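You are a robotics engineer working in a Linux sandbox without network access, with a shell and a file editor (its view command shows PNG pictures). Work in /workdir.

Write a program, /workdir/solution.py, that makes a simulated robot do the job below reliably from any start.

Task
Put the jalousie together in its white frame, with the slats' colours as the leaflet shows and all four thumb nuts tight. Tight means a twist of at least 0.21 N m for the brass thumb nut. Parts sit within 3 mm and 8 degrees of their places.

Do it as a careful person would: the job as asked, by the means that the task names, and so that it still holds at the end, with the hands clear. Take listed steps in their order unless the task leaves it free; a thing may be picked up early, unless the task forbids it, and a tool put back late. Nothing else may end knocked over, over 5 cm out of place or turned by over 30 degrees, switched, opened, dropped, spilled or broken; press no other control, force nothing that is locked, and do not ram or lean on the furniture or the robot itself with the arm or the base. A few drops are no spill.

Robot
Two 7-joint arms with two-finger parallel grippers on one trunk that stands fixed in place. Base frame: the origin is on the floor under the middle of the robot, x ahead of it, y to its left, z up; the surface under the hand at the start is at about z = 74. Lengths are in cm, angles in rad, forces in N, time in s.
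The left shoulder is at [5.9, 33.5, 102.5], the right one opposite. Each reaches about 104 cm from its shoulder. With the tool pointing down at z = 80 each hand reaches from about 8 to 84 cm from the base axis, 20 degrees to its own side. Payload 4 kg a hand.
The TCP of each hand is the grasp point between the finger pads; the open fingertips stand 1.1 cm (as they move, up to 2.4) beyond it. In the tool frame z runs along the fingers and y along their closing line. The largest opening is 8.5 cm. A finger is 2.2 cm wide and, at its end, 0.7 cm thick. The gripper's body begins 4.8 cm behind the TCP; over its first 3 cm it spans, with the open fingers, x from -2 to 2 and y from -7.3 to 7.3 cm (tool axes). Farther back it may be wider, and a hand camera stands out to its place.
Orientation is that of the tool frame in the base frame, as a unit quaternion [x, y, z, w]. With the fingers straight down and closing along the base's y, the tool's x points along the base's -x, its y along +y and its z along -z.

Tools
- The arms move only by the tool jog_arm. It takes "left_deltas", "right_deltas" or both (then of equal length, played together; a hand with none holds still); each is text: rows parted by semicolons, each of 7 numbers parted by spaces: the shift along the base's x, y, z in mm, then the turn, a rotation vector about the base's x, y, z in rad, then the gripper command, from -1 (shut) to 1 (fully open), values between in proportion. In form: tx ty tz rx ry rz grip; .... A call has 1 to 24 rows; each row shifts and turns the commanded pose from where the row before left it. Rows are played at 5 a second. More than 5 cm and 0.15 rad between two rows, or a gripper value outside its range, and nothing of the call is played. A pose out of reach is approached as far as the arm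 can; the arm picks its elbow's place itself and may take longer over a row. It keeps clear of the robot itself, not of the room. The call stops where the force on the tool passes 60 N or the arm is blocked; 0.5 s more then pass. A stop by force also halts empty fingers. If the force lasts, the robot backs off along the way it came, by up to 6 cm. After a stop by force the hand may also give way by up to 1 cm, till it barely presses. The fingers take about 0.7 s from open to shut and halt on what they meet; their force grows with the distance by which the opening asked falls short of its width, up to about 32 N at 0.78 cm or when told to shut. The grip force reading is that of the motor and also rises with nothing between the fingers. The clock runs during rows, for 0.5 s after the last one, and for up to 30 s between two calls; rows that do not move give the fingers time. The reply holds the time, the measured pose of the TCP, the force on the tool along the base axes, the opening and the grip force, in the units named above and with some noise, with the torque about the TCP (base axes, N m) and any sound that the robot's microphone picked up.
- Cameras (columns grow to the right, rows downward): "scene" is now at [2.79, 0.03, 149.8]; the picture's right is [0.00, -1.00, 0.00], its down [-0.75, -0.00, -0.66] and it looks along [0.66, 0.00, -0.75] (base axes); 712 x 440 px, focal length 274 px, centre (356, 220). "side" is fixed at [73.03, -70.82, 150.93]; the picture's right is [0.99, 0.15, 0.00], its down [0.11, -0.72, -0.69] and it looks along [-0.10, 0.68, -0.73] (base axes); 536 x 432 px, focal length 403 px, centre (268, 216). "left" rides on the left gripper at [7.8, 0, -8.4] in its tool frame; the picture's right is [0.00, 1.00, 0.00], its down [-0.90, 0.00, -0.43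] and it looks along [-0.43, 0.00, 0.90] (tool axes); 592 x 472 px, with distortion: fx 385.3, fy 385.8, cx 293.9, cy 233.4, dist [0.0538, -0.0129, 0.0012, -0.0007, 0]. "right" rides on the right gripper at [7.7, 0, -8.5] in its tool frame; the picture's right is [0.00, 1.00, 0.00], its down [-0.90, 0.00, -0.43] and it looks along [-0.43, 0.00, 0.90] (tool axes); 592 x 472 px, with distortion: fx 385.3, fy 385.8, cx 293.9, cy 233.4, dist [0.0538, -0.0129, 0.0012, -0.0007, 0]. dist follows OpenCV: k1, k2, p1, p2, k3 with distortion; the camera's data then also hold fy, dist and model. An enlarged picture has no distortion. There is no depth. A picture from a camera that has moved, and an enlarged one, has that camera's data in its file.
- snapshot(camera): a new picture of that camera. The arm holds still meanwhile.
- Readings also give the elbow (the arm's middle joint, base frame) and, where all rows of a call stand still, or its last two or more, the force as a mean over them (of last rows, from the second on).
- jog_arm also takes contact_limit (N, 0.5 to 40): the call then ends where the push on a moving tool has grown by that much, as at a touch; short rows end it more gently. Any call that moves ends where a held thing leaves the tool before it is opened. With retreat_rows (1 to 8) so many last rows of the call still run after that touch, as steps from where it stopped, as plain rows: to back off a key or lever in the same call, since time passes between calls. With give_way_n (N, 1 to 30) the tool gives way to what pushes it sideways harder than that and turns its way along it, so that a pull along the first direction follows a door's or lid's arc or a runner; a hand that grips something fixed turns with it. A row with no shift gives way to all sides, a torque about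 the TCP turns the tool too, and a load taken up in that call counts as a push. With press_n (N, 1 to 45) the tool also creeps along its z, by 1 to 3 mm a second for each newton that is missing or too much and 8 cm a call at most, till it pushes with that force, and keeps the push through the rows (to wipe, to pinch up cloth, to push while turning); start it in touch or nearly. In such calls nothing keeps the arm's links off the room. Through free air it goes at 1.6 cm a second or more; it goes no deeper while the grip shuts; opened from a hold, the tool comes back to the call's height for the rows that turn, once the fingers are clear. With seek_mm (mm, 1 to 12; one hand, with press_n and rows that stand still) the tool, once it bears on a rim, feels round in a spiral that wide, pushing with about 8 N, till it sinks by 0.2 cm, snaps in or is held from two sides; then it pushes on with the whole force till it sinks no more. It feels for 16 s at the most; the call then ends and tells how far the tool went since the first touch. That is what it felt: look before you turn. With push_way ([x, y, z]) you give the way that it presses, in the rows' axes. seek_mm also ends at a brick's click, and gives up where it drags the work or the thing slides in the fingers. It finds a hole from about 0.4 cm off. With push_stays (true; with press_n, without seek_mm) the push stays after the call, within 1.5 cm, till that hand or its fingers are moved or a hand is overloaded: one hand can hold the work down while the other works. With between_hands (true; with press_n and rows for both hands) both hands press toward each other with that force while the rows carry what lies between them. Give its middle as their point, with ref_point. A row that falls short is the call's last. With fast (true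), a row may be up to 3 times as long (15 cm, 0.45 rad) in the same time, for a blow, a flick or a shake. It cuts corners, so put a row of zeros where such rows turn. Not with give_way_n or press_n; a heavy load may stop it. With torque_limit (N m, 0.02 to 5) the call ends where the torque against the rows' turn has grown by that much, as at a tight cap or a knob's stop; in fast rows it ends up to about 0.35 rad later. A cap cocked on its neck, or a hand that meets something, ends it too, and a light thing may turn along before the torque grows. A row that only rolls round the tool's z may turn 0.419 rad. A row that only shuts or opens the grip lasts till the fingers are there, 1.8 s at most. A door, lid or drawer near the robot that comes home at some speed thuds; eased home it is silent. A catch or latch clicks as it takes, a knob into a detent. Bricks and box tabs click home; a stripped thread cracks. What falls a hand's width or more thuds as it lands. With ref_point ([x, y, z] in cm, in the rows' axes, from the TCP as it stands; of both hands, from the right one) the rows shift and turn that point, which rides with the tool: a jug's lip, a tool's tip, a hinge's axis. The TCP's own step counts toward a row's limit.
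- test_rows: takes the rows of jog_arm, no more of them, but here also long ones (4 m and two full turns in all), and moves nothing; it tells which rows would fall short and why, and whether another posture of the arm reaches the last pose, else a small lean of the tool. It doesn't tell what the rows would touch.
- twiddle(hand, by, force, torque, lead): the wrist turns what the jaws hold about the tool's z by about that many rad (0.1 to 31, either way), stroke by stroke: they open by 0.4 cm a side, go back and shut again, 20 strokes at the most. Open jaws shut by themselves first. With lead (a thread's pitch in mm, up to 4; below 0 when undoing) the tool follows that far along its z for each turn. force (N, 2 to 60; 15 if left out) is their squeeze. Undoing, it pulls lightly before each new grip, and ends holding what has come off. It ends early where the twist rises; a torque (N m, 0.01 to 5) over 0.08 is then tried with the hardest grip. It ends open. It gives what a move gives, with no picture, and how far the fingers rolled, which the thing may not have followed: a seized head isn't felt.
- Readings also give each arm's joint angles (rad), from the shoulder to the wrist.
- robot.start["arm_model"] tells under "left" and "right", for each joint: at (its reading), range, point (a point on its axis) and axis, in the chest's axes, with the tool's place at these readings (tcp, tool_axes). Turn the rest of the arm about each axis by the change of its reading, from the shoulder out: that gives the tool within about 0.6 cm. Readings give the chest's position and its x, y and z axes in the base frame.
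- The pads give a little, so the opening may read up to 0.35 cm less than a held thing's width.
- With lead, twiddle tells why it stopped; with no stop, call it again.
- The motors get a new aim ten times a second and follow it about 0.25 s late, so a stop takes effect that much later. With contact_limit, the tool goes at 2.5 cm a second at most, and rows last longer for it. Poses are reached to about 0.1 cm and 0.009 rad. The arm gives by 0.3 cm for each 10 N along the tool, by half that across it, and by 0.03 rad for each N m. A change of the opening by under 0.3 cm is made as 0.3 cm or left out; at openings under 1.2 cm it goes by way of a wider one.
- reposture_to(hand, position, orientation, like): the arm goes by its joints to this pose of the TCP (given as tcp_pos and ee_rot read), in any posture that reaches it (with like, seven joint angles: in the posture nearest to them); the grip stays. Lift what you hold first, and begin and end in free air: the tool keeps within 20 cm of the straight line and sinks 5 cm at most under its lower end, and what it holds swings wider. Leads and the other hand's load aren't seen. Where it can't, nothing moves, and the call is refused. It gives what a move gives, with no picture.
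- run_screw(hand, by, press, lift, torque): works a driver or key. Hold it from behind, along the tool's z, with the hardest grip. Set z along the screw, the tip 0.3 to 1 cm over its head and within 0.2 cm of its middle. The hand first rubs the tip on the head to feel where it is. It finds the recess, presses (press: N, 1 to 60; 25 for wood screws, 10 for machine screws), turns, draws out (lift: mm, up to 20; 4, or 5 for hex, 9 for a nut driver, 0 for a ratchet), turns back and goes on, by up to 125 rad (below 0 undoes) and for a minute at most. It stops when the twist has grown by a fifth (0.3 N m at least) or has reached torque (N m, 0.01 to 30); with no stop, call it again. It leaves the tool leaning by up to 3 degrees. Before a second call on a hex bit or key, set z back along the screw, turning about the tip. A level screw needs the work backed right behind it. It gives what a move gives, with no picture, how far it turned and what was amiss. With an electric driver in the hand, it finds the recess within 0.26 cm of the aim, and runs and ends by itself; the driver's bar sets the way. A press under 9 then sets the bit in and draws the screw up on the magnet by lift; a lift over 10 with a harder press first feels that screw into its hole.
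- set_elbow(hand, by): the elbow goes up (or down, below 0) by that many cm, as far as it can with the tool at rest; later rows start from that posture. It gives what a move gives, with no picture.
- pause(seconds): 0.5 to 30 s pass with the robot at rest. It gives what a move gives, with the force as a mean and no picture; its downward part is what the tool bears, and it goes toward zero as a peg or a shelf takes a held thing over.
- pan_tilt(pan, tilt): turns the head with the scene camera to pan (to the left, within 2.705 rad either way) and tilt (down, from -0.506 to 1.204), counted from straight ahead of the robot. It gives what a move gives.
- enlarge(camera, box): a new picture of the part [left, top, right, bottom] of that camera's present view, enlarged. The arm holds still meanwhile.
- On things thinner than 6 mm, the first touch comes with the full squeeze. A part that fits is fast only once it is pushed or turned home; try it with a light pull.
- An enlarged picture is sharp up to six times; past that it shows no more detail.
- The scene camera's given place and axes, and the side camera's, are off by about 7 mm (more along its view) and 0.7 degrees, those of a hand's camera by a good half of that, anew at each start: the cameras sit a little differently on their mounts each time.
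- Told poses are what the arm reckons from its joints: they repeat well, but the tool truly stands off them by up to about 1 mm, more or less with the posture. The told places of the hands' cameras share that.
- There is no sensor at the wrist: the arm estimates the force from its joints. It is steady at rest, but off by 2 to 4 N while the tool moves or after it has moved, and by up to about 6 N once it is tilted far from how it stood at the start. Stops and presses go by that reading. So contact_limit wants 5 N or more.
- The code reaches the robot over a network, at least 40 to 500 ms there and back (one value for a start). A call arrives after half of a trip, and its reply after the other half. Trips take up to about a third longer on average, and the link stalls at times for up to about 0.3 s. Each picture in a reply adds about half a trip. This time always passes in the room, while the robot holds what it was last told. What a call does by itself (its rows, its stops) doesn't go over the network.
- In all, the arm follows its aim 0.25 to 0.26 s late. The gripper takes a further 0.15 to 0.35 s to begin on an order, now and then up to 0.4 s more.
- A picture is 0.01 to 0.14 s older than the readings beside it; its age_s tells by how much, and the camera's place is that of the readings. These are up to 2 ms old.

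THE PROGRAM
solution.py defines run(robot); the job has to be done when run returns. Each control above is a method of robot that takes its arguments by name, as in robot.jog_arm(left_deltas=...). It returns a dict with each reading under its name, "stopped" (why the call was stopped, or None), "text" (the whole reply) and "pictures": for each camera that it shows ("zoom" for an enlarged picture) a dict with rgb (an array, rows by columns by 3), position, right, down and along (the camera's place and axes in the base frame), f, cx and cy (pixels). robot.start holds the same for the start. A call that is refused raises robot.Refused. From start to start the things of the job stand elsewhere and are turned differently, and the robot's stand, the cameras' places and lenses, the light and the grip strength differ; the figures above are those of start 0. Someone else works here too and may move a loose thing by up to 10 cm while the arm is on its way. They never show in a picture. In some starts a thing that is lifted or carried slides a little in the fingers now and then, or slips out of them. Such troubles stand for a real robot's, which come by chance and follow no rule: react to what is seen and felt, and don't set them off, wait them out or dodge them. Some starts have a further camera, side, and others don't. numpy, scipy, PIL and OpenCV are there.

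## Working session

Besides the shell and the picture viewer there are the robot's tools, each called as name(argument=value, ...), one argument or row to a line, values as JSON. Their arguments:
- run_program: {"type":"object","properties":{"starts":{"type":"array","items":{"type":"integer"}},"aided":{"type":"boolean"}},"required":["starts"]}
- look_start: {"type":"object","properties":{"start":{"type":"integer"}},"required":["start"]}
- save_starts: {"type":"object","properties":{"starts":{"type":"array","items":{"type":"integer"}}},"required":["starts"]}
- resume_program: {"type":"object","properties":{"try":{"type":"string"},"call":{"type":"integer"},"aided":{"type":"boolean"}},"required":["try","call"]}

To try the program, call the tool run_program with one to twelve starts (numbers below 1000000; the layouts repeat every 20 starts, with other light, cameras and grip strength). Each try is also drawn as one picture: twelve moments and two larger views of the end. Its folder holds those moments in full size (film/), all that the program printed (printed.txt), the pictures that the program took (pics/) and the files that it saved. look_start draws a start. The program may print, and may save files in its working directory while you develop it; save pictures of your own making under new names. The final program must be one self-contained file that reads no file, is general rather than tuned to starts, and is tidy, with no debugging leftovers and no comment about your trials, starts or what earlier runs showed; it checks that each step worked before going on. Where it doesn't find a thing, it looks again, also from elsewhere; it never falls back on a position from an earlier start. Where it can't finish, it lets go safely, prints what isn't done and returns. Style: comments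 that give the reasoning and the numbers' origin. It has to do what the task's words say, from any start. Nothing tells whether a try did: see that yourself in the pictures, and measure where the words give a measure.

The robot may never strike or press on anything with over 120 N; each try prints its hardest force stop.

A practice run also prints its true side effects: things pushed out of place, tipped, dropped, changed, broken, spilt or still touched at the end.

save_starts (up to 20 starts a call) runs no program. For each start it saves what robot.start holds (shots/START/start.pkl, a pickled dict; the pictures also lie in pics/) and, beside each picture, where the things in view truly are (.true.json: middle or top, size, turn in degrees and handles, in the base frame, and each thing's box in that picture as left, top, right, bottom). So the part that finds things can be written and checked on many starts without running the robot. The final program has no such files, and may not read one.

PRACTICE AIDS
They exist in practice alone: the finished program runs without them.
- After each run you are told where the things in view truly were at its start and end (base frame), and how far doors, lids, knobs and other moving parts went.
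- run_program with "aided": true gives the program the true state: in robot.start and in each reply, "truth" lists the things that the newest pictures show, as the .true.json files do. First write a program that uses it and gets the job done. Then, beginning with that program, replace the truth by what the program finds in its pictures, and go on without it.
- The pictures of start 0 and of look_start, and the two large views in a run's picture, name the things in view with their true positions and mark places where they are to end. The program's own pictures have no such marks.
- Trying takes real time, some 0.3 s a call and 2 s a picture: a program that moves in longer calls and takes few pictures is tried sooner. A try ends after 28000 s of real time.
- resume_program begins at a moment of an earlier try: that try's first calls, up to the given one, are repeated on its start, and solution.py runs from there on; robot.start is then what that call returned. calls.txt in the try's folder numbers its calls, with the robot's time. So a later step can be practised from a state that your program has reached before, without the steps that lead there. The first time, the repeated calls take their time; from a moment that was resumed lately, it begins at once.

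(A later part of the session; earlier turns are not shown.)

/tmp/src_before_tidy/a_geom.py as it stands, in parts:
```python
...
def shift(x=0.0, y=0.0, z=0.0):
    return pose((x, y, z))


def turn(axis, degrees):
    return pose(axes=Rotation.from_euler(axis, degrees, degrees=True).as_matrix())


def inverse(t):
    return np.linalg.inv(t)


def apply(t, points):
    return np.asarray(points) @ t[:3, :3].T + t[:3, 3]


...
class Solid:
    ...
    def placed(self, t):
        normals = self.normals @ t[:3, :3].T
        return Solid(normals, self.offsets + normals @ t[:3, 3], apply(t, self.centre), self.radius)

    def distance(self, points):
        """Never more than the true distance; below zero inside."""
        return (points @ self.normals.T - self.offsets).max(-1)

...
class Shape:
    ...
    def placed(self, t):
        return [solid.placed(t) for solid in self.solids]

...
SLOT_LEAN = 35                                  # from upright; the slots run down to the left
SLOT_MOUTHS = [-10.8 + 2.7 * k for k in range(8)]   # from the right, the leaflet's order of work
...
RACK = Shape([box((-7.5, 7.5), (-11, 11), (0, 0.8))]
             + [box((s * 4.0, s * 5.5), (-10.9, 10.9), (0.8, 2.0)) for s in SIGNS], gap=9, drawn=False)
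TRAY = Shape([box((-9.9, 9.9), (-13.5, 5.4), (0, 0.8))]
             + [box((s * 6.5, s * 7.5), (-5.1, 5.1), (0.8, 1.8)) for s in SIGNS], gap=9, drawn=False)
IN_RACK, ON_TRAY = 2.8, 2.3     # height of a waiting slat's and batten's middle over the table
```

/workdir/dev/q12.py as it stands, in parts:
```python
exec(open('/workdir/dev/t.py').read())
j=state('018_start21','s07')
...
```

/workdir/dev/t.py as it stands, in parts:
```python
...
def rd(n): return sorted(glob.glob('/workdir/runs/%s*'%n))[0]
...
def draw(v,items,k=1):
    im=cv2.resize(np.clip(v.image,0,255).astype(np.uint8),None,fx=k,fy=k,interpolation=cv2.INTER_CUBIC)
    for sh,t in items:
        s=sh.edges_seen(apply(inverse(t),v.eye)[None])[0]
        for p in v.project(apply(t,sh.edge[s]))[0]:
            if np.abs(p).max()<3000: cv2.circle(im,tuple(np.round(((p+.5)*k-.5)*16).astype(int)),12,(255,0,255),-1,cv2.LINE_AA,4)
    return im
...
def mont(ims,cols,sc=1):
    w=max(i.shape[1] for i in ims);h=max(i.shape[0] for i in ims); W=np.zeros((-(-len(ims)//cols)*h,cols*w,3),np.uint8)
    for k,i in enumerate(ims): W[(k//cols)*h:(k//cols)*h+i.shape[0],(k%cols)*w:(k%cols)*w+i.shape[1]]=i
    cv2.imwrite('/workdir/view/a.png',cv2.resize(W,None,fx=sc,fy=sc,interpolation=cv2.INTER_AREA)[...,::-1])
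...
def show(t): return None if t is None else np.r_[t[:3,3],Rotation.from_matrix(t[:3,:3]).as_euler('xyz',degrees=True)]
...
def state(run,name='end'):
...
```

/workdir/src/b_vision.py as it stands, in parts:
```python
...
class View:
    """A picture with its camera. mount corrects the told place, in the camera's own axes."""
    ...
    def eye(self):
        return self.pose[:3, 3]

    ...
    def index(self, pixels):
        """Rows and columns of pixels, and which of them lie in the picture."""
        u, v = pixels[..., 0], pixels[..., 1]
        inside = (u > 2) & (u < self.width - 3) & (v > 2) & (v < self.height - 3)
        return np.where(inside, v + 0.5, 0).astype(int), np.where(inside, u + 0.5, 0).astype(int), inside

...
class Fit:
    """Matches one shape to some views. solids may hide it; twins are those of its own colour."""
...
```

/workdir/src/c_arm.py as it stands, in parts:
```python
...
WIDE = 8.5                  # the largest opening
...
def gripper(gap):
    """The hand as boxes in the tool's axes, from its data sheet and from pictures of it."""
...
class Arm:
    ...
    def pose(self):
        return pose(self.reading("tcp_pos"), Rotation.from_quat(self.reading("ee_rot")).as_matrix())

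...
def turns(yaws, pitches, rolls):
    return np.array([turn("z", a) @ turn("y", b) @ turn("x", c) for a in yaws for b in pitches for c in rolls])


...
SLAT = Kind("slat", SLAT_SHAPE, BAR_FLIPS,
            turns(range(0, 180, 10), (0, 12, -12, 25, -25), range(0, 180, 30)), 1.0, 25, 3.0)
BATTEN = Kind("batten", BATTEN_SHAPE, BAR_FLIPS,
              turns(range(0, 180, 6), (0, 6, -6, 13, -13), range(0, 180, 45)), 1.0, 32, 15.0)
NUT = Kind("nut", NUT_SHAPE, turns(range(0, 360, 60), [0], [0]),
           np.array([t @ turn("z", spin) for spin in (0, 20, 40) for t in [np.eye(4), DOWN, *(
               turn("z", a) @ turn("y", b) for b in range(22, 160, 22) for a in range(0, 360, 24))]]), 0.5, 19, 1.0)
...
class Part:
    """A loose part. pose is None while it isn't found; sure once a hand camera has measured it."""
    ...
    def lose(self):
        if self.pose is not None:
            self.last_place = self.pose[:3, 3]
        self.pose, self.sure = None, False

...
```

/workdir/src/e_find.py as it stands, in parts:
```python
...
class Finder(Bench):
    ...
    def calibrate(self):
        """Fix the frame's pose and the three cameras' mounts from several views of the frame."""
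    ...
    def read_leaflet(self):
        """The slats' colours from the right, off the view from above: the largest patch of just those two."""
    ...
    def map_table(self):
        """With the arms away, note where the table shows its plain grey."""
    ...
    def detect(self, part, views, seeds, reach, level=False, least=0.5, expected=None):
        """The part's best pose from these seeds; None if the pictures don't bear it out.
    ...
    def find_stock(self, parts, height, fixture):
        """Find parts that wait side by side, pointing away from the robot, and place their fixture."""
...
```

```bash
cd /workdir && cat src/d_bench.py; cat dev/t.py; cat dev/wrap.py
```

```text
# -------------------------------------------------------------------- the bench and the ways

@functools.lru_cache(None)
def swept_hand(opening, width):
    """Points on the hand as it comes in along its axis and then closes."""
    coming = [gripper(round(opening, 1)).skin - distance * UP for distance in (0, 1.5, 3.5, HOVER)]
    return np.vstack([gripper(round(width, 1)).skin] + coming)


# poses: those that the part goes through at this goal, the one where it is let go first.
Goal = namedtuple("Goal", "cost poses")
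Plan = namedtuple("Plan", "cost arm grip flip skew goal")


class Bench:
    """What is known to stand on the table, and how the arms get about among it."""

    CELL, MAP_FROM = 0.5, np.array([-30.0, -60.0])      # the map of the table, in the frame's axes

    def __init__(self, robot):
        self.link = Link(robot)
        self.left, self.right = self.arms = Arm(self.link, "left"), Arm(self.link, "right")
        self.frame = self.bare = None
        self.table = 74.0       # as told, until the frame's height is measured
        self.fixtures = []
        self.slats = [Part(SLAT, colour) for colour in ("yellow", "teal") for _ in range(4)]
        self.battens = [Part(BATTEN, "white") for _ in range(2)]
        self.nuts = [Part(NUT, "yellow") for _ in range(4)]

    def other(self, arm):
        return self.right if arm is self.left else self.left

    def part_solids(self, but=None, colour=None, sure=False):
        return [solid for part in self.slats + self.battens + self.nuts
                if part is not but and part.pose is not None and colour in (None, part.colour) and part.sure >= sure
                for solid in part.kind.shape.placed(part.pose)]

    def solids(self, but=None, sure=False):
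        return self.fixtures + FRAME.placed(self.frame) + self.part_solids(but, sure=sure)

    def before_leaflets(self, points):
        """How far points are in front of the leaflets. These stand 4 cm behind the frame and are
        26.5 cm high; some lean back, and one that is turned about leans out over its foot."""
        local = apply(inverse(self.frame), points)
        height = local[..., 2] + FRAME_HEIGHT
        return np.maximum(13 + np.clip(0.73 * (26.5 - height), 0, 0.5 * np.abs(height)) - local[..., 0], height - 27)

    def room(self, points, solids, enough=3.0):
        """The least distance of points from the table, the leaflets and the solids, up to enough."""
        least = min(enough, points[:, 2].min() - self.table, self.before_leaflets(points).min())
        points = points[points[:, 2] < max(solid.centre[2] + min(solid.radius, 8) for solid in solids) + enough]
        low, high = points.min(0, initial=FAR), points.max(0, initial=-FAR)
        for solid in solids:
            if np.linalg.norm(np.clip(solid.centre, low, high) - solid.centre) < solid.radius + least and least > 0:
                least = min(least, solid.distance(points).min())
        return least

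    def bare_around(self, points):
        """The radius of bare table under each point."""
        cells = (apply(inverse(self.frame), points)[..., :2] - self.MAP_FROM) / self.CELL
        return ndimage.map_coordinates(self.bare, np.moveaxis(cells, -1, 0), order=1)

    def spots(self, part, near):
        """Poses for a part to rest in on bare table in front of the frame, the best first."""
        places = np.array([(x, y, -FRAME_HEIGHT) for x in np.arange(-22, -9, 0.5) for y in range(-32, 40, 2)])
        half = part.kind.shape.corners[:, 0].max()
        footprints = apply(self.frame, places[:, None] + np.linspace(-half, half, 9)[:, None] * (0, 1, 0))
        bare = self.bare_around(footprints).min(1)
        # Beyond 6.5 cm, room to topple without leaving the table, a short carry counts for more.
        merit = np.minimum(bare, 6.5) - 0.04 * np.linalg.norm(footprints[:, 4] - near, axis=1)
        chosen = []
        for i in np.argsort(-merit):
            if bare[i] > 3 and all(np.linalg.norm(places[i] - places[j]) > 3.5 for j in chosen):
                chosen.append(i)
                t = self.frame @ pose(places[i]) @ turn("z", 90) @ shift(z=-part.kind.shape.corners[:, 2].min())
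                if self.room(apply(t, part.kind.shape.skin) + 1.5 * UP, self.solids(part)) > 1.4:
                    yield t

    def cheapest(self, arm, tools, costs, grip, solids, bound):
        """Of the rows of tool poses, the cheapest that the arm reaches without touching: cost, index."""
        strain = np.maximum(arm.strain(tools), arm.strain(tools @ back(4))).max(1)
        totals, best = np.where(strain < 5, costs + strain, np.inf), None
        for i in np.argsort(totals):
            if totals[i] >= bound:
                break
            points = np.vstack([apply(t, swept_hand(grip.opening, grip.width)) for t in tools[i]])
            room = self.room(points, solids, 0.6)
            if room > 0.07:
                # Things that aren't modelled, like another kit's, can only stand where the table isn't bare.
                low = points[points[:, 2] < self.table + 3]
                total = totals[i] + 4 * (0.6 - room) + (np.mean(self.bare_around(low) < 0.5) if len(low) else 0)
                if total < bound:
                    bound, best = total, i
        return bound, best

    def pick(self, arm, part, start, grip, skews, solids, bound=30):
        """The cheapest way to set this grip on the part at the pose start: cost, flip, skew; or None."""
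        # Jaws that come a little askew set the part straight as they close, but push it about.
        tips = shift(z=fingertip(grip.width) - 0.5)
        picks = [(flip, tips @ turn("x", a) @ inverse(tips), abs(a) / 2) for flip in part.kind.flips for a in skews]
        tools = np.array([[start @ flip @ grip.tool @ skew] for flip, skew, _ in picks])
        cost, best = self.cheapest(arm, tools, grip.cost + np.array([p[2] for p in picks]), grip, solids, bound)
        return None if best is None else (cost, *picks[best][:2])

    def plan(self, part, start, goals, grips, arms, extra=(), skews=(0,)):
        """The cheapest arm and grip that take the part from the pose start and bring it to a goal."""
        solids, best, bound = self.solids(part) + list(extra), None, 30
        ends, end_costs = np.array([goal.poses for goal in goals]), np.array([goal.cost for goal in goals])
        for arm, grip in sorted(itertools.product(arms, grips), key=lambda choice: choice[1].cost):
            pick = self.pick(arm, part, start, grip, skews, solids, bound)
            if pick:
                release = grip._replace(opening=min(grip.opening, grip.width + (0.65 if grip.width < 1 else 1.2)))
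                cost, end = self.cheapest(arm, ends @ grip.tool, pick[0] + end_costs, release, solids, bound)
                if end is not None:
                    best, bound = Plan(cost, arm, grip, *pick[1:], goals[end]), cost
        return best

    def routes(self, arm, end):
        """Corners of clear ways to the tool pose end, the lowest first: what slips has less far to fall."""
        start, solids = arm.aim, self.solids() + self.other(arm).solids()
        cloud = gripper(round(max(arm.gap, arm.asked), 1)).skin
        if arm.held:
            cloud, margin, floor = np.vstack([cloud, apply(arm.grasp, arm.held.kind.shape.skin)]), 0.9, 0
        else:
            margin, floor = 2.5, self.table + 13       # high enough for the things that aren't modelled
        margin = min(self.room(apply(t, cloud), solids, margin) for t in (start, end)) - 0.05
        ahead = self.frame[:3, 0]
        front = min(start[:3, 3] @ ahead, end[:3, 3] @ ahead)
        lines = [front] if arm.held else [front, front - 8]     # a held part stays over the table
        most_strain = max(12, arm.strain(start) + 1)
        for rise in (0, 0.7, 1.5, 2.5, 3.5, 5, 7, 10, 14):
            level = max(floor, min(start[2, 3], end[2, 3])) + rise
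            a, b = (moved(t, min(0, self.before_leaflets(apply(t, cloud)).min() - margin - 0.3) * ahead)
                    for t in (arm.raised(start, level), arm.raised(end, level)))
            # Straight across, or drawn toward the robot first: out of the rack, or away from the leaflets.
            detours = [[moved(t, (line - t[:3, 3] @ ahead) * ahead) for t in (a, b)] for line in lines]
            for via in [[]] + detours:
                corners = [a, *via, b, end]
                poses = np.array(trace([start] + corners, 1.0 if arm.held else 2.5))
                points = (cloud @ poses[:, :3, :3].swapaxes(1, 2) + poses[:, None, :3, 3]).reshape(-1, 3)
                if arm.strain(poses).max() < most_strain and self.room(points, solids, margin) >= margin:
                    yield corners

    def travel(self, arm, end):
        for corners in itertools.islice(self.routes(arm, end), 4):
            if arm.can_follow(trace([arm.aim] + corners, 4.0)):
                return arm.move(*corners, pace=3.0 if arm.held else 4.5)
        # The present posture is in the way: change it well above the table and clear of the leaflets.
        start, above = (arm.raised(moved(t, -max(0, 18 - self.before_leaflets(t[:3, 3])) * self.frame[:3, 0]),
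                                   self.table + 20) for t in (arm.aim, end))
        arm.move(arm.raised(arm.aim, min(arm.aim[2, 3] + 5, start[2, 3])), start)
        arm.swing_to(above)
        for corners in itertools.islice(self.routes(arm, end), 1):
            return arm.move(*corners, pace=3.0)
        raise Trouble("no clear way for the %s arm" % arm.name)

    def park(self, *arms):
        for arm in arms:
            if apart(arm.aim, arm.home)[0] > 2:
                self.travel(arm, arm.home)
                arm.swing_to(arm.home)
import pickle,time,sys,json,glob,os
for f in ('a_geom','b_vision','c_arm','d_bench','e_find','f_job'): exec(open('/workdir/src/%s.py'%f).read())
np.set_printoptions(precision=2,suppress=True,linewidth=170)
def rd(n): return sorted(glob.glob('/workdir/runs/%s*'%n))[0]
def pic(run,name):
    p=glob.glob(rd(run)+'/pics/%s*.png'%name)[0]; d=json.load(open(p[:-4]+'.json')); d['rgb']=cv2.imread(p)[...,::-1].copy(); return d
def draw(v,items,k=1):
    im=cv2.resize(np.clip(v.image,0,255).astype(np.uint8),None,fx=k,fy=k,interpolation=cv2.INTER_CUBIC)
    for sh,t in items:
        s=sh.edges_seen(apply(inverse(t),v.eye)[None])[0]
        for p in v.project(apply(t,sh.edge[s]))[0]:
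            if np.abs(p).max()<3000: cv2.circle(im,tuple(np.round(((p+.5)*k-.5)*16).astype(int)),12,(255,0,255),-1,cv2.LINE_AA,4)
    return im
def crop(v,items,p,r,size=300):
    c=v.project(np.array(p,float))[0]; n=r*v.scale(np.array(p,float)); k=size/(2*n)
    M=np.array([[k,0,size/2-k*c[0]],[0,k,size/2-k*c[1]]]); im=cv2.warpAffine(np.clip(v.image,0,255).astype(np.uint8),M,(size,size),flags=cv2.INTER_CUBIC)
    for sh,t in items:
        s=sh.edges_seen(apply(inverse(t),v.eye)[None])[0]
        for q in v.project(apply(t,sh.edge[s]))[0]:
            if np.abs(q).max()<3000: cv2.circle(im,tuple(np.round((M@np.r_[q,1])*16).astype(int)),14,(255,0,255),-1,cv2.LINE_AA,4)
    return im
def mont(ims,cols,sc=1):
    w=max(i.shape[1] for i in ims);h=max(i.shape[0] for i in ims); W=np.zeros((-(-len(ims)//cols)*h,cols*w,3),np.uint8)
    for k,i in enumerate(ims): W[(k//cols)*h:(k//cols)*h+i.shape[0],(k%cols)*w:(k%cols)*w+i.shape[1]]=i
    cv2.imwrite('/workdir/view/a.png',cv2.resize(W,None,fx=sc,fy=sc,interpolation=cv2.INTER_AREA)[...,::-1])
def pics(run,names,cols=2,sc=1): mont([pic(run,n)['rgb'] for n in names],cols,sc)
def show(t): return None if t is None else np.r_[t[:3,3],Rotation.from_matrix(t[:3,:3]).as_euler('xyz',degrees=True)]
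def rect(v,x0,x1,y0,y1,z,s):
    X,Y=np.meshgrid(np.arange(x1,x0,-1/s),np.arange(y1,y0,-1/s),indexing='ij'); uv=v.project(np.stack([X,Y,0*X+z],-1))[0].astype(np.float32)
    return np.clip(cv2.remap(v.image,uv[...,0],uv[...,1],cv2.INTER_LINEAR),0,255).astype(np.uint8)
_P={}
def nth(run,n):
    if run not in _P: _P[run]=sorted([p for p in glob.glob(rd(run)+'/pics/*.png') if not os.path.basename(p).startswith('000_')],key=lambda p:int(os.path.basename(p).split('_')[0]))
    p=_P[run][n-1]; d=json.load(open(p[:-4]+'.json')); d['rgb']=cv2.imread(p)[...,::-1].copy(); d['name']=os.path.basename(p); return d
_F={}
def fits(run):
    if run not in _F: _F[run]=pickle.load(open(rd(run)+'/fits.pkl','rb'))
    return _F[run]
def fv(run,k):
    f=fits(run)[k]; vs=[]
    for n,p in f['views']:
        d=nth(run,n); v=View(d); v.pose=p; v.name=d['name']; vs.append(v)
    return vs,globals()[f['shape']],f['t']
def state(run,name='end'):
    def dec(o):
        if isinstance(o,list): return [dec(x) for x in o]
        if isinstance(o,dict) and '_t' in o:
            x=object.__new__(globals()[o.pop('_t')]); x.__dict__.update(o)
            if isinstance(x,Part): x.kind={'slat':SLAT,'batten':BATTEN,'nut':NUT}[x.kind]
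            if isinstance(x,View): x.image=x.image.astype(np.float32)
            return x
        if isinstance(o,dict): return {k:dec(v) for k,v in o.items()}
        return o
    d=dec(pickle.load(open(rd(run)+'/%s.pkl'%name,'rb'))); j=object.__new__(Job); j.__dict__.update(d['st']); j.link=object.__new__(Link); j.link.last=d['last']
    j.arms=[]
    for a in d['arms']: x=object.__new__(Arm); x.__dict__.update(a); x.link=j.link; j.arms.append(x)
    j.left,j.right=j.arms; return j
def showfit(run,ks,k=1,cols=2):
    ims=[]
    for i in ks:
        vs,sh,t=fv(run,i); ims+=[draw(v,[(sh,t)],k) for v in vs]
    mont(ims,cols)


# ======================================================================== dev wrapper
import pickle, time, sys, traceback, os, warnings
warnings.filterwarnings('ignore',message='Gimbal')
np.set_printoptions(precision=2, suppress=True, linewidth=200)
LOG=open('log.txt','w'); J=None; NPIC=[0]; FITS=[]; NCALL=[0]
def L(*a):
    print('%6.1f'%(J.link.last['time_s'] if J else 0),*a,file=LOG,flush=True)
def sh(t): return 'None' if t is None else '%s%s'%(t[:3,3].round(2),Rotation.from_matrix(t[:3,:3]).as_euler('xyz',degrees=True).round(1))
def truth(kind,t):
    T=[x for x in (J.link.last.get('truth') or []) if kind in x['name']]
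    if not T or t is None: return ''
    x=min(T,key=lambda x:np.linalg.norm(x['centre']-t[:3,3])); return 'TRUE %s yaw %s tilt %s err %s'%(x['centre'],x['yaw'],x['tilt'],t[:3,3]-x['centre'])
def after(cls,name,fn):
    old=getattr(cls,name)
    def new(self,*a,**k):
        t0=time.process_time(); r=old(self,*a,**k); fn(self,r,time.process_time()-t0,*a,**k); return r
    setattr(cls,name,new)
def _call(s,r,dt,control,**k):
    NCALL[0]+=1
    if control in('snapshot','enlarge'): NPIC[0]+=1
    if r.get('stopped'): L('  STOP',r['stopped'][:110])
    extra=[l for l in r['text'].split('\n') if any(w in l.lower() for w in('sound','heard','microph','thud','crack','click'))]
    if extra: L('  SOUND',extra)
after(Link,'call',_call)
after(View,'__init__',lambda s,r,dt,*a,**k:setattr(s,'n',NPIC[0]))
LASTQ=[None]
def _q(s,r,dt,t):
    LASTQ[0]=(len(FITS),[v.n for v in s.views],np.round(r,2).tolist())
    FITS.append(dict(views=[(v.n,v.pose.copy()) for v in s.views],shape=[k for k in('FRAME','SLAT_SHAPE','BATTEN_SHAPE','NUT_SHAPE') if globals()[k] is s.shape][0],t=t,q=r))
after(Fit,'quality',_q)
after(Finder,'detect',lambda s,r,dt,part,*a,**k:L('  detect',part.kind.name,sh(r),LASTQ[0],'%.1fs'%dt,truth(part.kind.name,r)))
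after(Finder,'frame_in',lambda s,r,dt,*a:L('  frame_in',sh(r),LASTQ[0]))
after(Finder,'register',lambda s,r,dt,v,*a:L('  register',step(s.frame,FITS[-1]['t'])*[1,1,1,57.3,57.3,57.3],LASTQ[0]))
after(Finder,'calibrate',lambda s,r,dt:L('CAL',sh(s.frame),{k:sh(m) for k,m in s.mounts.items()},truth('frame',s.frame)))
after(Finder,'read_leaflet',lambda s,r,dt:L('LEAFLET',r))
after(Finder,'blobs',lambda s,r,dt,v,p:L('  blobs',p.kind.name,v.n,[np.median(b,axis=0).round(0).tolist() for b in r[:8]]))
def _plan(s,r,dt,part,start,*a,**k):
    if start is not part.pose and dt<0.5: return
    L('  plan',part.kind.name,start[:3,3].round(1),'%.1fs'%dt,r and '%s cost %.1f w %.1f grip %s skew %.0f goal %s'%(r.arm.name,r.cost,r.grip.width,sh(r.grip.tool@DOWN),apart(r.skew,np.eye(4))[1],sh(r.goal.poses[0])))
after(Bench,'plan',_plan)
def _feel(s,r,dt,t,**k): L('  feel',s.name,'short %.2f'%r,'err',step(t,s.pose)*[1,1,1,57.3,57.3,57.3],'F',s.reading('ft_force'),'q',s.reading('joint angles').round(1),truth(s.held.kind.name,s.pose@s.grasp) if s.held else '')
after(Arm,'feel',_feel)
after(Arm,'can_follow',lambda s,r,dt,p:r or L('  CANNOT FOLLOW',s.name,sh(s.aim),sh(p[-1]),s.reading('joint angles')))
after(Arm,'swing_to',lambda s,r,dt,t:np.allclose(t,s.home) or L('  SWING',s.name,sh(t),s.reading('joint angles')))
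after(Handler,'close_on',lambda s,r,dt,arm,part,plan:L('  held',arm.name,'gap',arm.gap,arm.reading('gripper_force'),truth(part.kind.name,arm.pose@arm.grasp)))
after(Handler,'push_home',lambda s,r,dt,*a:L('  pushed home, felt %.2f'%r))
after(Handler,'check_seat',lambda s,r,dt,*a:L('  seat off %.2f'%r))
_g=Handler.gauge
def gauge(s,arm):
    b=arm.pose@arm.grasp; r=_g(s,arm); a=arm.pose@arm.grasp; L('  gauge',step(b,a)*[1,1,1,57.3,57.3,57.3],LASTQ[0],truth(arm.held.kind.name,a)); return r
Handler.gauge=gauge
_pl=Arm.play
DROP=None; RNG=np.random.default_rng(0); DROPS=[0]
def play(s,poses,gaps=(),**k):
    fr=sys._getframe(1)
    if DROP and s.held and fr.f_code.co_name=='move' and fr.f_back.f_code.co_name=='travel' and DROPS[0]>0 and RNG.random()<DROP:
        DROPS[0]-=1; n=int(RNG.integers(0,max(1,len(poses)-2))); poses=(list(poses)+[poses[-1]]*4)[:n+4]
        L('  INJECT',s.held.kind.name,s.name,'row',n,sh(poses[min(n+1,len(poses)-1)]@s.grasp))
        return _pl(s,poses+[poses[-1]]*2,[0]*n+[s.width+0.5]*5+[0],**k)
    if fr.f_code.co_name=='screw' and len(poses)==1: L('  creep',step(poses[0],s.pose)*[1,1,1,57.3,57.3,57.3])
    r=_pl(s,poses,gaps,**k)
    if fr.f_code.co_name=='wind':
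        if s.gap>2.57 or s.asked==0 or not r or np.abs(s.reading('ft_force')).max()>9: L('  stroke',len(poses),r,'T',s.reading('torque'),'F',s.reading('ft_force'),'gap',s.gap,s.reading('gripper_force'),truth('nut',s.pose)[:46])
    elif len(poses)==3 and all(p is poses[0] for p in poses): L('  still T',s.reading('torque'),'F',s.reading('ft_force'),'gap',s.gap)
    if not r and 'contact_limit' not in k: L('  NOT ARRIVED',s.name,sh(s.pose),sh(poses[-1]),s.reading('joint angles'),repr(s.link.last['text'][:300]))
    return r
Arm.play=play
after(Finder,'follow_frame',lambda s,r,dt:L('  frame',sh(s.frame),LASTQ[0]))
def dump(name):
    st={k:v for k,v in J.__dict__.items() if k not in('link','left','right','arms')}
    arms=[{k:v for k,v in a.__dict__.items() if k!='link'} for a in J.arms]
    def enc(o):
        if isinstance(o,Part): return dict(o.__dict__,kind=o.kind.name,_t='Part')
        if isinstance(o,Solid): return dict(o.__dict__,_t='Solid')
        if isinstance(o,View): return dict(o.__dict__,cache={},blind=[],image=o.image.astype(np.uint8),_t='View')
        if isinstance(o,list): return [enc(x) for x in o]
        if isinstance(o,dict): return {k:enc(v) for k,v in o.items()}
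        return o
    pickle.dump(enc(dict(st=st,arms=arms,call=NCALL[0],last={k:v for k,v in J.link.last.items() if k not in('pictures','arm_model')})),open(name+'.pkl','wb'))
def restore(robot,path):
    def dec(o):
        if isinstance(o,list): return [dec(x) for x in o]
        if isinstance(o,dict) and '_t' in o:
            x=object.__new__(globals()[o.pop('_t')]); x.__dict__.update(o)
            if isinstance(x,Part): x.kind={'slat':SLAT,'batten':BATTEN,'nut':NUT}[x.kind]
            if isinstance(x,View): x.image=x.image.astype(np.float32)
            return x
        if isinstance(o,dict): return {k:dec(v) for k,v in o.items()}
        return o
    d=dec(pickle.load(open(path,'rb'))); j=object.__new__(Job); j.__dict__.update(d['st']); j.link=Link(robot); j.link.last={**d['last'],**robot.start}
    j.arms=[]
    for a in d['arms']: x=object.__new__(Arm); x.__dict__.update(a); x.link=j.link; j.arms.append(x)
    j.left,j.right=j.arms; NCALL[0]=d['call']; return j
def run(robot):
    global J
    J=restore(robot,RESUME) if RESUME else Job(robot)
    global RNG; RNG=np.random.default_rng(int(abs(robot.start['left_tcp_pos'][0])*1000)+SEED)
    steps=sum(J.stages(),[]); todo=list(range(FIRST,len(steps))) if ONLY is None else ONLY; ok=True
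    try:
        if HOOK: HOOK(J,steps)
        for i in todo:
            name,action=steps[i]; dump('s%02d'%i); L('STEP',i,name,'call',NCALL[0]); DROPS[0]=int(i>=DROPFROM)
            def act():
                try: action()
                except Trouble as e: L('TROUBLE',e); raise
            if not J.attempt(name,act): ok=False; print('FAILED',name)
        dump('end'); L('END call',NCALL[0]); J.attempt('away',J.stand_down)
    except Exception: L(traceback.format_exc()); print(traceback.format_exc().strip().split("\n")[-1][:200]); ok=False
    pickle.dump(FITS,open('fits.pkl','wb')); print('done' if ok else 'NOT DONE','t',J.link.last['time_s'],'pics',NPIC[0])
DROPFROM=0; SEED=0; RESUME=None; FIRST=0; ONLY=None; HOOK=None
def once(s,n,a):
    a(); return True
after(Finder,'best_of',lambda s,r,dt,part,*a,**k:L('  best_of',part.kind.name,sh(r),LASTQ[0],'%.1fs'%dt,truth(part.kind.name,r)))
after(Handler,'fingertips_at',lambda s,r,dt,part,points,ways:L('  fingertip',r and (r[0].name,sh(r[1])),ways[-1]))
```

```bash
cd /workdir && awk '$1>=440 && $1<=560' runs/026_start114/calls.txt | cut -c1-150 | head -130; ls runs/026_start114/pics | wc -l
```

```text
440 743.0 s snapshot
441 751.5 s test_rows
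442 753.4 s jog_arm
443 753.6 s snapshot
444 753.9 s test_rows
445 756.2 s jog_arm
446 756.4 s snapshot
447 766.9 s test_rows
448 769.1 s jog_arm
449 772.3 s reposture_to
450 772.5 s test_rows
451 776.0 s jog_arm
452 776.2 s snapshot
453 776.7 s test_rows
454 779.5 s jog_arm
455 779.7 s snapshot
456 780.1 s test_rows
457 783.4 s jog_arm
458 783.6 s snapshot
459 794.1 s test_rows
460 796.6 s jog_arm
461 796.8 s snapshot
462 797.2 s test_rows
463 799.2 s jog_arm
464 799.4 s snapshot
465 810.2 s test_rows
466 812.6 s jog_arm
467 812.9 s snapshot
468 813.4 s test_rows
469 815.0 s jog_arm
470 815.2 s snapshot
471 815.6 s test_rows
472 818.1 s jog_arm
473 818.3 s snapshot
474 828.9 s test_rows
475 832.1 s jog_arm
476 832.3 s snapshot
477 832.6 s test_rows
478 835.0 s jog_arm
479 835.2 s snapshot
480 843.4 s test_rows
481 846.4 s jog_arm
482 846.6 s snapshot
483 847.2 s test_rows
484 851.3 s jog_arm
485 852.5 s reposture_to
486 852.6 s test_rows
487 856.5 s jog_arm
488 856.7 s snapshot
489 857.1 s test_rows
490 859.0 s jog_arm
491 859.2 s snapshot
492 869.4 s test_rows
493 873.6 s jog_arm
494 875.1 s reposture_to
495 875.4 s test_rows
496 878.2 s jog_arm
497 878.4 s snapshot
498 878.7 s test_rows
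499 880.7 s jog_arm
500 880.9 s snapshot
501 891.0 s test_rows
502 893.2 s jog_arm
503 894.9 s reposture_to
504 895.1 s test_rows
505 899.0 s jog_arm
506 899.2 s snapshot
507 899.8 s test_rows
508 902.6 s jog_arm
509 902.8 s snapshot
510 903.2 s test_rows
511 905.2 s jog_arm
512 905.4 s snapshot
513 915.5 s test_rows
514 917.4 s jog_arm
515 917.6 s snapshot
516 917.9 s test_rows
517 921.2 s jog_arm
518 921.4 s snapshot
519 930.5 s test_rows
520 933.8 s jog_arm
521 937.0 s reposture_to
522 937.2 s enlarge
523 937.6 s snapshot
524 937.9 s enlarge
525 938.3 s enlarge
526 947.3 s enlarge
527 947.7 s test_rows
528 950.4 s jog_arm
529 950.7 s snapshot
530 951.0 s test_rows
531 953.0 s jog_arm
532 953.1 s snapshot
533 961.2 s test_rows
534 963.5 s jog_arm
535 965.1 s reposture_to
536 965.3 s enlarge
537 965.8 s test_rows
538 969.0 s jog_arm
539 969.2 s snapshot
540 969.7 s test_rows
541 971.7 s jog_arm
542 971.9 s snapshot
543 980.6 s test_rows
544 982.5 s jog_arm
545 982.7 s snapshot
546 983.1 s test_rows
547 985.7 s jog_arm
548 985.9 s snapshot
549 994.9 s test_rows
550 996.9 s jog_arm
551 998.9 s reposture_to
552 999.1 s enlarge
553 999.7 s test_rows
554 1003.2 s jog_arm
555 1003.4 s snapshot
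556 1003.7 s test_rows
557 1006.6 s jog_arm
558 1006.8 s snapshot
559 1027.9 s test_rows
560 1030.4 s jog_arm
2568
```

```bash
cd /workdir && awk '$1>=370 && $1<=441' runs/026_start114/calls.txt | cut -c1-60 | paste - - - - ; ls runs/026_start114/pics | sort -n | grep png | sed -n '1,30p' | tr '\n' ' '; cat runs/026_start114/pics/001*.json | head -c 900
```

```text
370 605.0 s jog_arm	371 605.2 s snapshot	372 607.1 s jog_arm	373 608.2 s jog_arm
374 609.3 s jog_arm	375 610.4 s jog_arm	376 612.5 s jog_arm	377 613.8 s jog_arm
378 615.3 s jog_arm	379 616.4 s test_rows	380 618.0 s jog_arm	381 619.9 s jog_arm
382 620.1 s test_rows	383 623.0 s jog_arm	384 624.0 s reposture_to	385 624.2 s enlarge
386 624.6 s snapshot	387 624.9 s enlarge	388 625.3 s enlarge	389 636.6 s enlarge
390 637.2 s test_rows	391 640.5 s jog_arm	392 640.6 s snapshot	393 641.0 s test_rows
394 643.8 s jog_arm	395 644.0 s snapshot	396 655.1 s test_rows	397 657.4 s jog_arm
398 659.0 s reposture_to	399 659.3 s enlarge	400 659.9 s test_rows	401 663.2 s jog_arm
402 663.4 s snapshot	403 663.7 s test_rows	404 666.5 s jog_arm	405 666.7 s snapshot
406 675.1 s test_rows	407 677.0 s jog_arm	408 677.2 s snapshot	409 677.5 s test_rows
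410 679.5 s jog_arm	411 679.7 s snapshot	412 689.5 s test_rows	413 691.6 s jog_arm
414 693.5 s reposture_to	415 693.7 s enlarge	416 694.4 s test_rows	417 697.9 s jog_arm
418 698.1 s snapshot	419 698.4 s test_rows	420 701.0 s jog_arm	421 701.3 s snapshot
422 708.1 s test_rows	423 710.7 s jog_arm	424 712.4 s reposture_to	425 712.6 s test_rows
426 716.3 s jog_arm	427 716.5 s snapshot	428 716.8 s test_rows	429 718.9 s jog_arm
430 719.1 s snapshot	431 728.7 s test_rows	432 731.8 s jog_arm	433 735.7 s reposture_to
434 735.9 s enlarge	435 736.4 s test_rows	436 739.9 s jog_arm	437 740.1 s snapshot
438 740.4 s test_rows	439 742.8 s jog_arm	440 743.0 s snapshot	441 751.5 s test_rows
000_left.png 000_right.png 000_scene.png 000_side.png 009_scene.png 010_zoom.png 014_right.png 017_right.png 021_right.png 024_right.png 028_right.png 036_left.png 039_left.png 043_left.png 048_zoom.png 049_scene.png 050_zoom.png 051_zoom.png 055_right.png 058_right.png 063_zoom.png 067_left.png 071_left.png 079_right.png 092_right.png 093_zoom.png 104_right.png 105_zoom.png 109_right.png 121_right.png cat: 'runs/026_start114/pics/001*.json': No such file or directory
```

```bash
cd /workdir && cat >> dev/t.py <<'E'
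def callpic(run,n):
    p=glob.glob(rd(run)+'/pics/%03d_*.png'%n)[0]; d=json.load(open(p[:-4]+'.json')); d['rgb']=cv2.imread(p)[...,::-1].copy(); return d,os.path.basename(p)[:-4].split('_')[1]
def replay(run,upto='get_ready'):
    """A Job whose get_ready is replayed from a plain run's pictures."""
    base=state('018_start21','s07'); j=object.__new__(Job); j.__dict__.update(base.__dict__)
    j.frame=j.bare=None; j.table=74.; j.fixtures=[]; j.mounts={c:np.eye(4) for c in('scene','left','right')}
    j.slats=[Part(SLAT,c) for c in('yellow','teal') for _ in range(4)]; j.battens=[Part(BATTEN,'white') for _ in range(2)]; j.nuts=[Part(NUT,'yellow') for _ in range(4)]
    j.numbers=sorted(int(os.path.basename(p).split('_')[0]) for p in glob.glob(rd(run)+'/pics/*.png') if not os.path.basename(p).startswith('000')); j.at=0
    def get(n):
        d,cam=callpic(run,n); cam='scene' if cam=='zoom' else cam; blind=[]
        if cam!='scene':
            arm=getattr(j,cam); blind=gripper(WIDE).placed(View(d).told@inverse(arm.camera))
        v=View(d,j.mounts[cam],blind); v.n=n; return v
    def nxt(*a,**k):
        j.at=min(n for n in j.numbers if n>j.at); return get(j.at)
    j.get=get; j.snap=j.zoom=j.look=nxt; j.look_twice=lambda *a:[nxt(),nxt()]; j.park=lambda *a:None; j.link.call=lambda *a,**k:None
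    j.calibrate(); j.map_table(); j.colours=j.read_leaflet(); j.find_stock(j.battens,ON_TRAY,TRAY); j.find_stock(j.slats,IN_RACK,RACK)
    return j
E
cat > dev/q13.py <<'E'
exec(open('/workdir/dev/t.py').read())
R='026_start114'; j=replay(R); print(show(j.frame),[show(b.pose) for b in j.battens])
for k,s in enumerate(j.slats): s.pose=j.frame@shift(y=SLOT_MOUTHS[k])@turn('x',SLOT_LEAN)@shift(z=-2.39); s.fitted=True
b=max(j.battens,key=lambda b:b.pose[1,3]); o=[x for x in j.battens if x is not b][0]
old=Fit.quality; Q=[]
def q(s,t): r=old(s,t); Q.append((t,r)); return r
Fit.quality=q
vs=[j.get(392),j.get(395)]; p=b.pose[:3,3]+[0,0,0.5]; b.lose()
near=p+np.array(list(itertools.product((0,-1,1),repeat=3)))
seeds=np.array([pose(x) for x in near])@BATTEN.turns[:,None]
r=j.detect(b,vs,seeds,1.0,least=0.62); t=Q[-1][0]; print(show(r),show(t),Q[-1][1],min(s.distance(apply(t,BATTEN.shape.face)).min() for s in BATTEN.shape.placed(o.pose)))
mont([draw(v,[(BATTEN.shape,t),(BATTEN.shape,o.pose)]) for v in vs],2)
E
python dev/q13.py
```

```text
[ 59.03 -10.61  78.25   0.    -0.     0.12] [array([ 57.2 , -37.93,  76.29,  -0.27,  -0.17,   0.1 ]), array([ 57.18, -32.14,  76.29,   0.16,  -0.27,   0.05])]Traceback (most recent call last):
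  File "/workdir/dev/q13.py", line 8, in <module>
    vs=[j.get(392),j.get(395)]; p=b.pose[:3,3]+[0,0,0.5]; b.lose()
        ~~~~~^^^^^
  File "<string>", line 72, in get
  File "<string>", line 64, in callpic
IndexError: list index out of range
```

View /workdir/view/a.png

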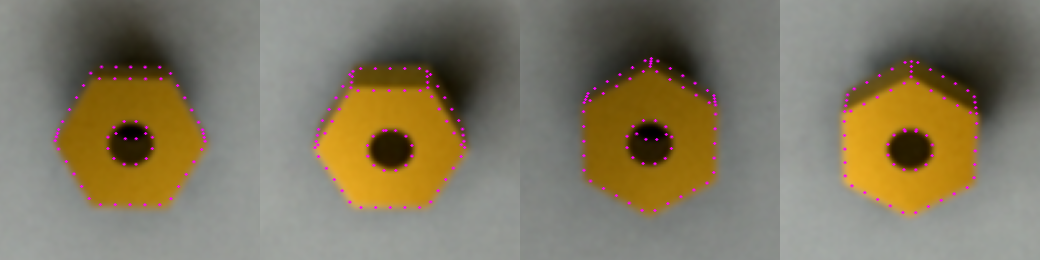

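```bash
cd /workdir && grep -nE 'snapshot|enlarge' runs/026_start114/calls.txt | awk '{print NR": "$1" "$2" "$4}' | awk -F: '{print}' | sed -n '1,5p;95,125p' | paste - - - ; ls runs/026_start114/pics | sort -n | grep png | grep -v ^000 | awk '{print NR": "$1}' | sed -n '1,5p;95,125p' | paste - - - - -
```

```text
1: 7:7 24.3 snapshot	2: 8:8 25.7 enlarge	3: 11:11 30.1 snapshot
4: 14:14 33.0 snapshot	5: 17:17 36.5 snapshot	95: 437:437 740.1 snapshot
96: 440:440 743.0 snapshot	97: 443:443 753.6 snapshot	98: 446:446 756.4 snapshot
99: 452:452 776.2 snapshot	100: 455:455 779.7 snapshot	101: 458:458 783.6 snapshot
102: 461:461 796.8 snapshot	103: 464:464 799.4 snapshot	104: 467:467 812.9 snapshot
105: 470:470 815.2 snapshot	106: 473:473 818.3 snapshot	107: 476:476 832.3 snapshot
108: 479:479 835.2 snapshot	109: 482:482 846.6 snapshot	110: 488:488 856.7 snapshot
111: 491:491 859.2 snapshot	112: 497:497 878.4 snapshot	113: 500:500 880.9 snapshot
114: 506:506 899.2 snapshot	115: 509:509 902.8 snapshot	116: 512:512 905.4 snapshot
117: 515:515 917.6 snapshot	118: 518:518 921.4 snapshot	119: 522:522 937.2 enlarge
120: 523:523 937.6 snapshot	121: 524:524 937.9 enlarge	122: 525:525 938.3 enlarge
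123: 526:526 947.3 enlarge	124: 529:529 950.7 snapshot	125: 532:532 953.1 snapshot
1: 009_scene.png	2: 010_zoom.png	3: 014_right.png	4: 017_right.png	5: 021_right.png
95: 486_left.png	96: 489_left.png	97: 492_left.png	98: 495_left.png	99: 502_right.png
100: 505_right.png	101: 508_right.png	102: 511_right.png	103: 514_right.png	104: 517_right.png
105: 521_right.png	106: 524_right.png	107: 527_right.png	108: 530_right.png	109: 533_right.png
110: 540_left.png	111: 543_left.png	112: 549_right.png	113: 552_right.png	114: 558_left.png
115: 562_left.png	116: 565_left.png	117: 568_left.png	118: 571_left.png	119: 575_zoom.png
120: 576_scene.png	121: 577_zoom.png	122: 578_zoom.png	123: 579_zoom.png	124: 582_right.png
125: 585_right.png				
```

```bash
cd /workdir && python - <<'E'
s=open('dev/t.py').read()
s=s.replace("""    j.get=get;""","""    calls=[int(l.split()[0]) for l in open(rd(run)+'/calls.txt') if l.split()[-1] in('snapshot','enlarge')]
    j.get=lambda c:get(j.numbers[calls.index(c)]);""")
open('dev/t.py','w').write(s)
E
awk '$1>=335 && $1<=370' runs/026_start114/calls.txt | cut -c1-60 | paste - - - - ; python dev/q13.py
```

```text
335 542.7 s jog_arm	336 543.0 s test_rows	337 547.7 s jog_arm	338 548.7 s reposture_to
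339 549.0 s test_rows	340 552.9 s jog_arm	341 553.1 s snapshot	342 554.9 s jog_arm
343 556.0 s jog_arm	344 557.1 s jog_arm	345 558.2 s jog_arm	346 560.3 s jog_arm
347 561.8 s jog_arm	348 563.3 s jog_arm	349 563.9 s test_rows	350 569.0 s jog_arm
351 569.2 s snapshot	352 569.5 s enlarge	353 571.4 s jog_arm	354 572.6 s jog_arm
355 573.7 s jog_arm	356 575.8 s jog_arm	357 577.0 s jog_arm	358 579.5 s jog_arm
359 580.8 s jog_arm	360 582.4 s jog_arm	361 583.7 s jog_arm	362 583.8 s snapshot
363 584.1 s enlarge	364 585.0 s test_rows	365 588.9 s jog_arm	366 590.2 s reposture_to
367 590.4 s enlarge	368 590.9 s enlarge	369 601.9 s test_rows	370 605.0 s jog_arm
[ 59.03 -10.61  78.25   0.    -0.     0.12] [array([ 57.2 , -37.93,  76.29,  -0.27,  -0.17,   0.1 ]), array([ 57.18, -32.14,  76.29,   0.16,  -0.27,   0.05])]
None [ 57.93 -32.26  76.28  -0.11  -0.18  14.77] (np.float64(0.9918032786885246), np.float64(0.9893495235813061)) -0.42827898351384164
```

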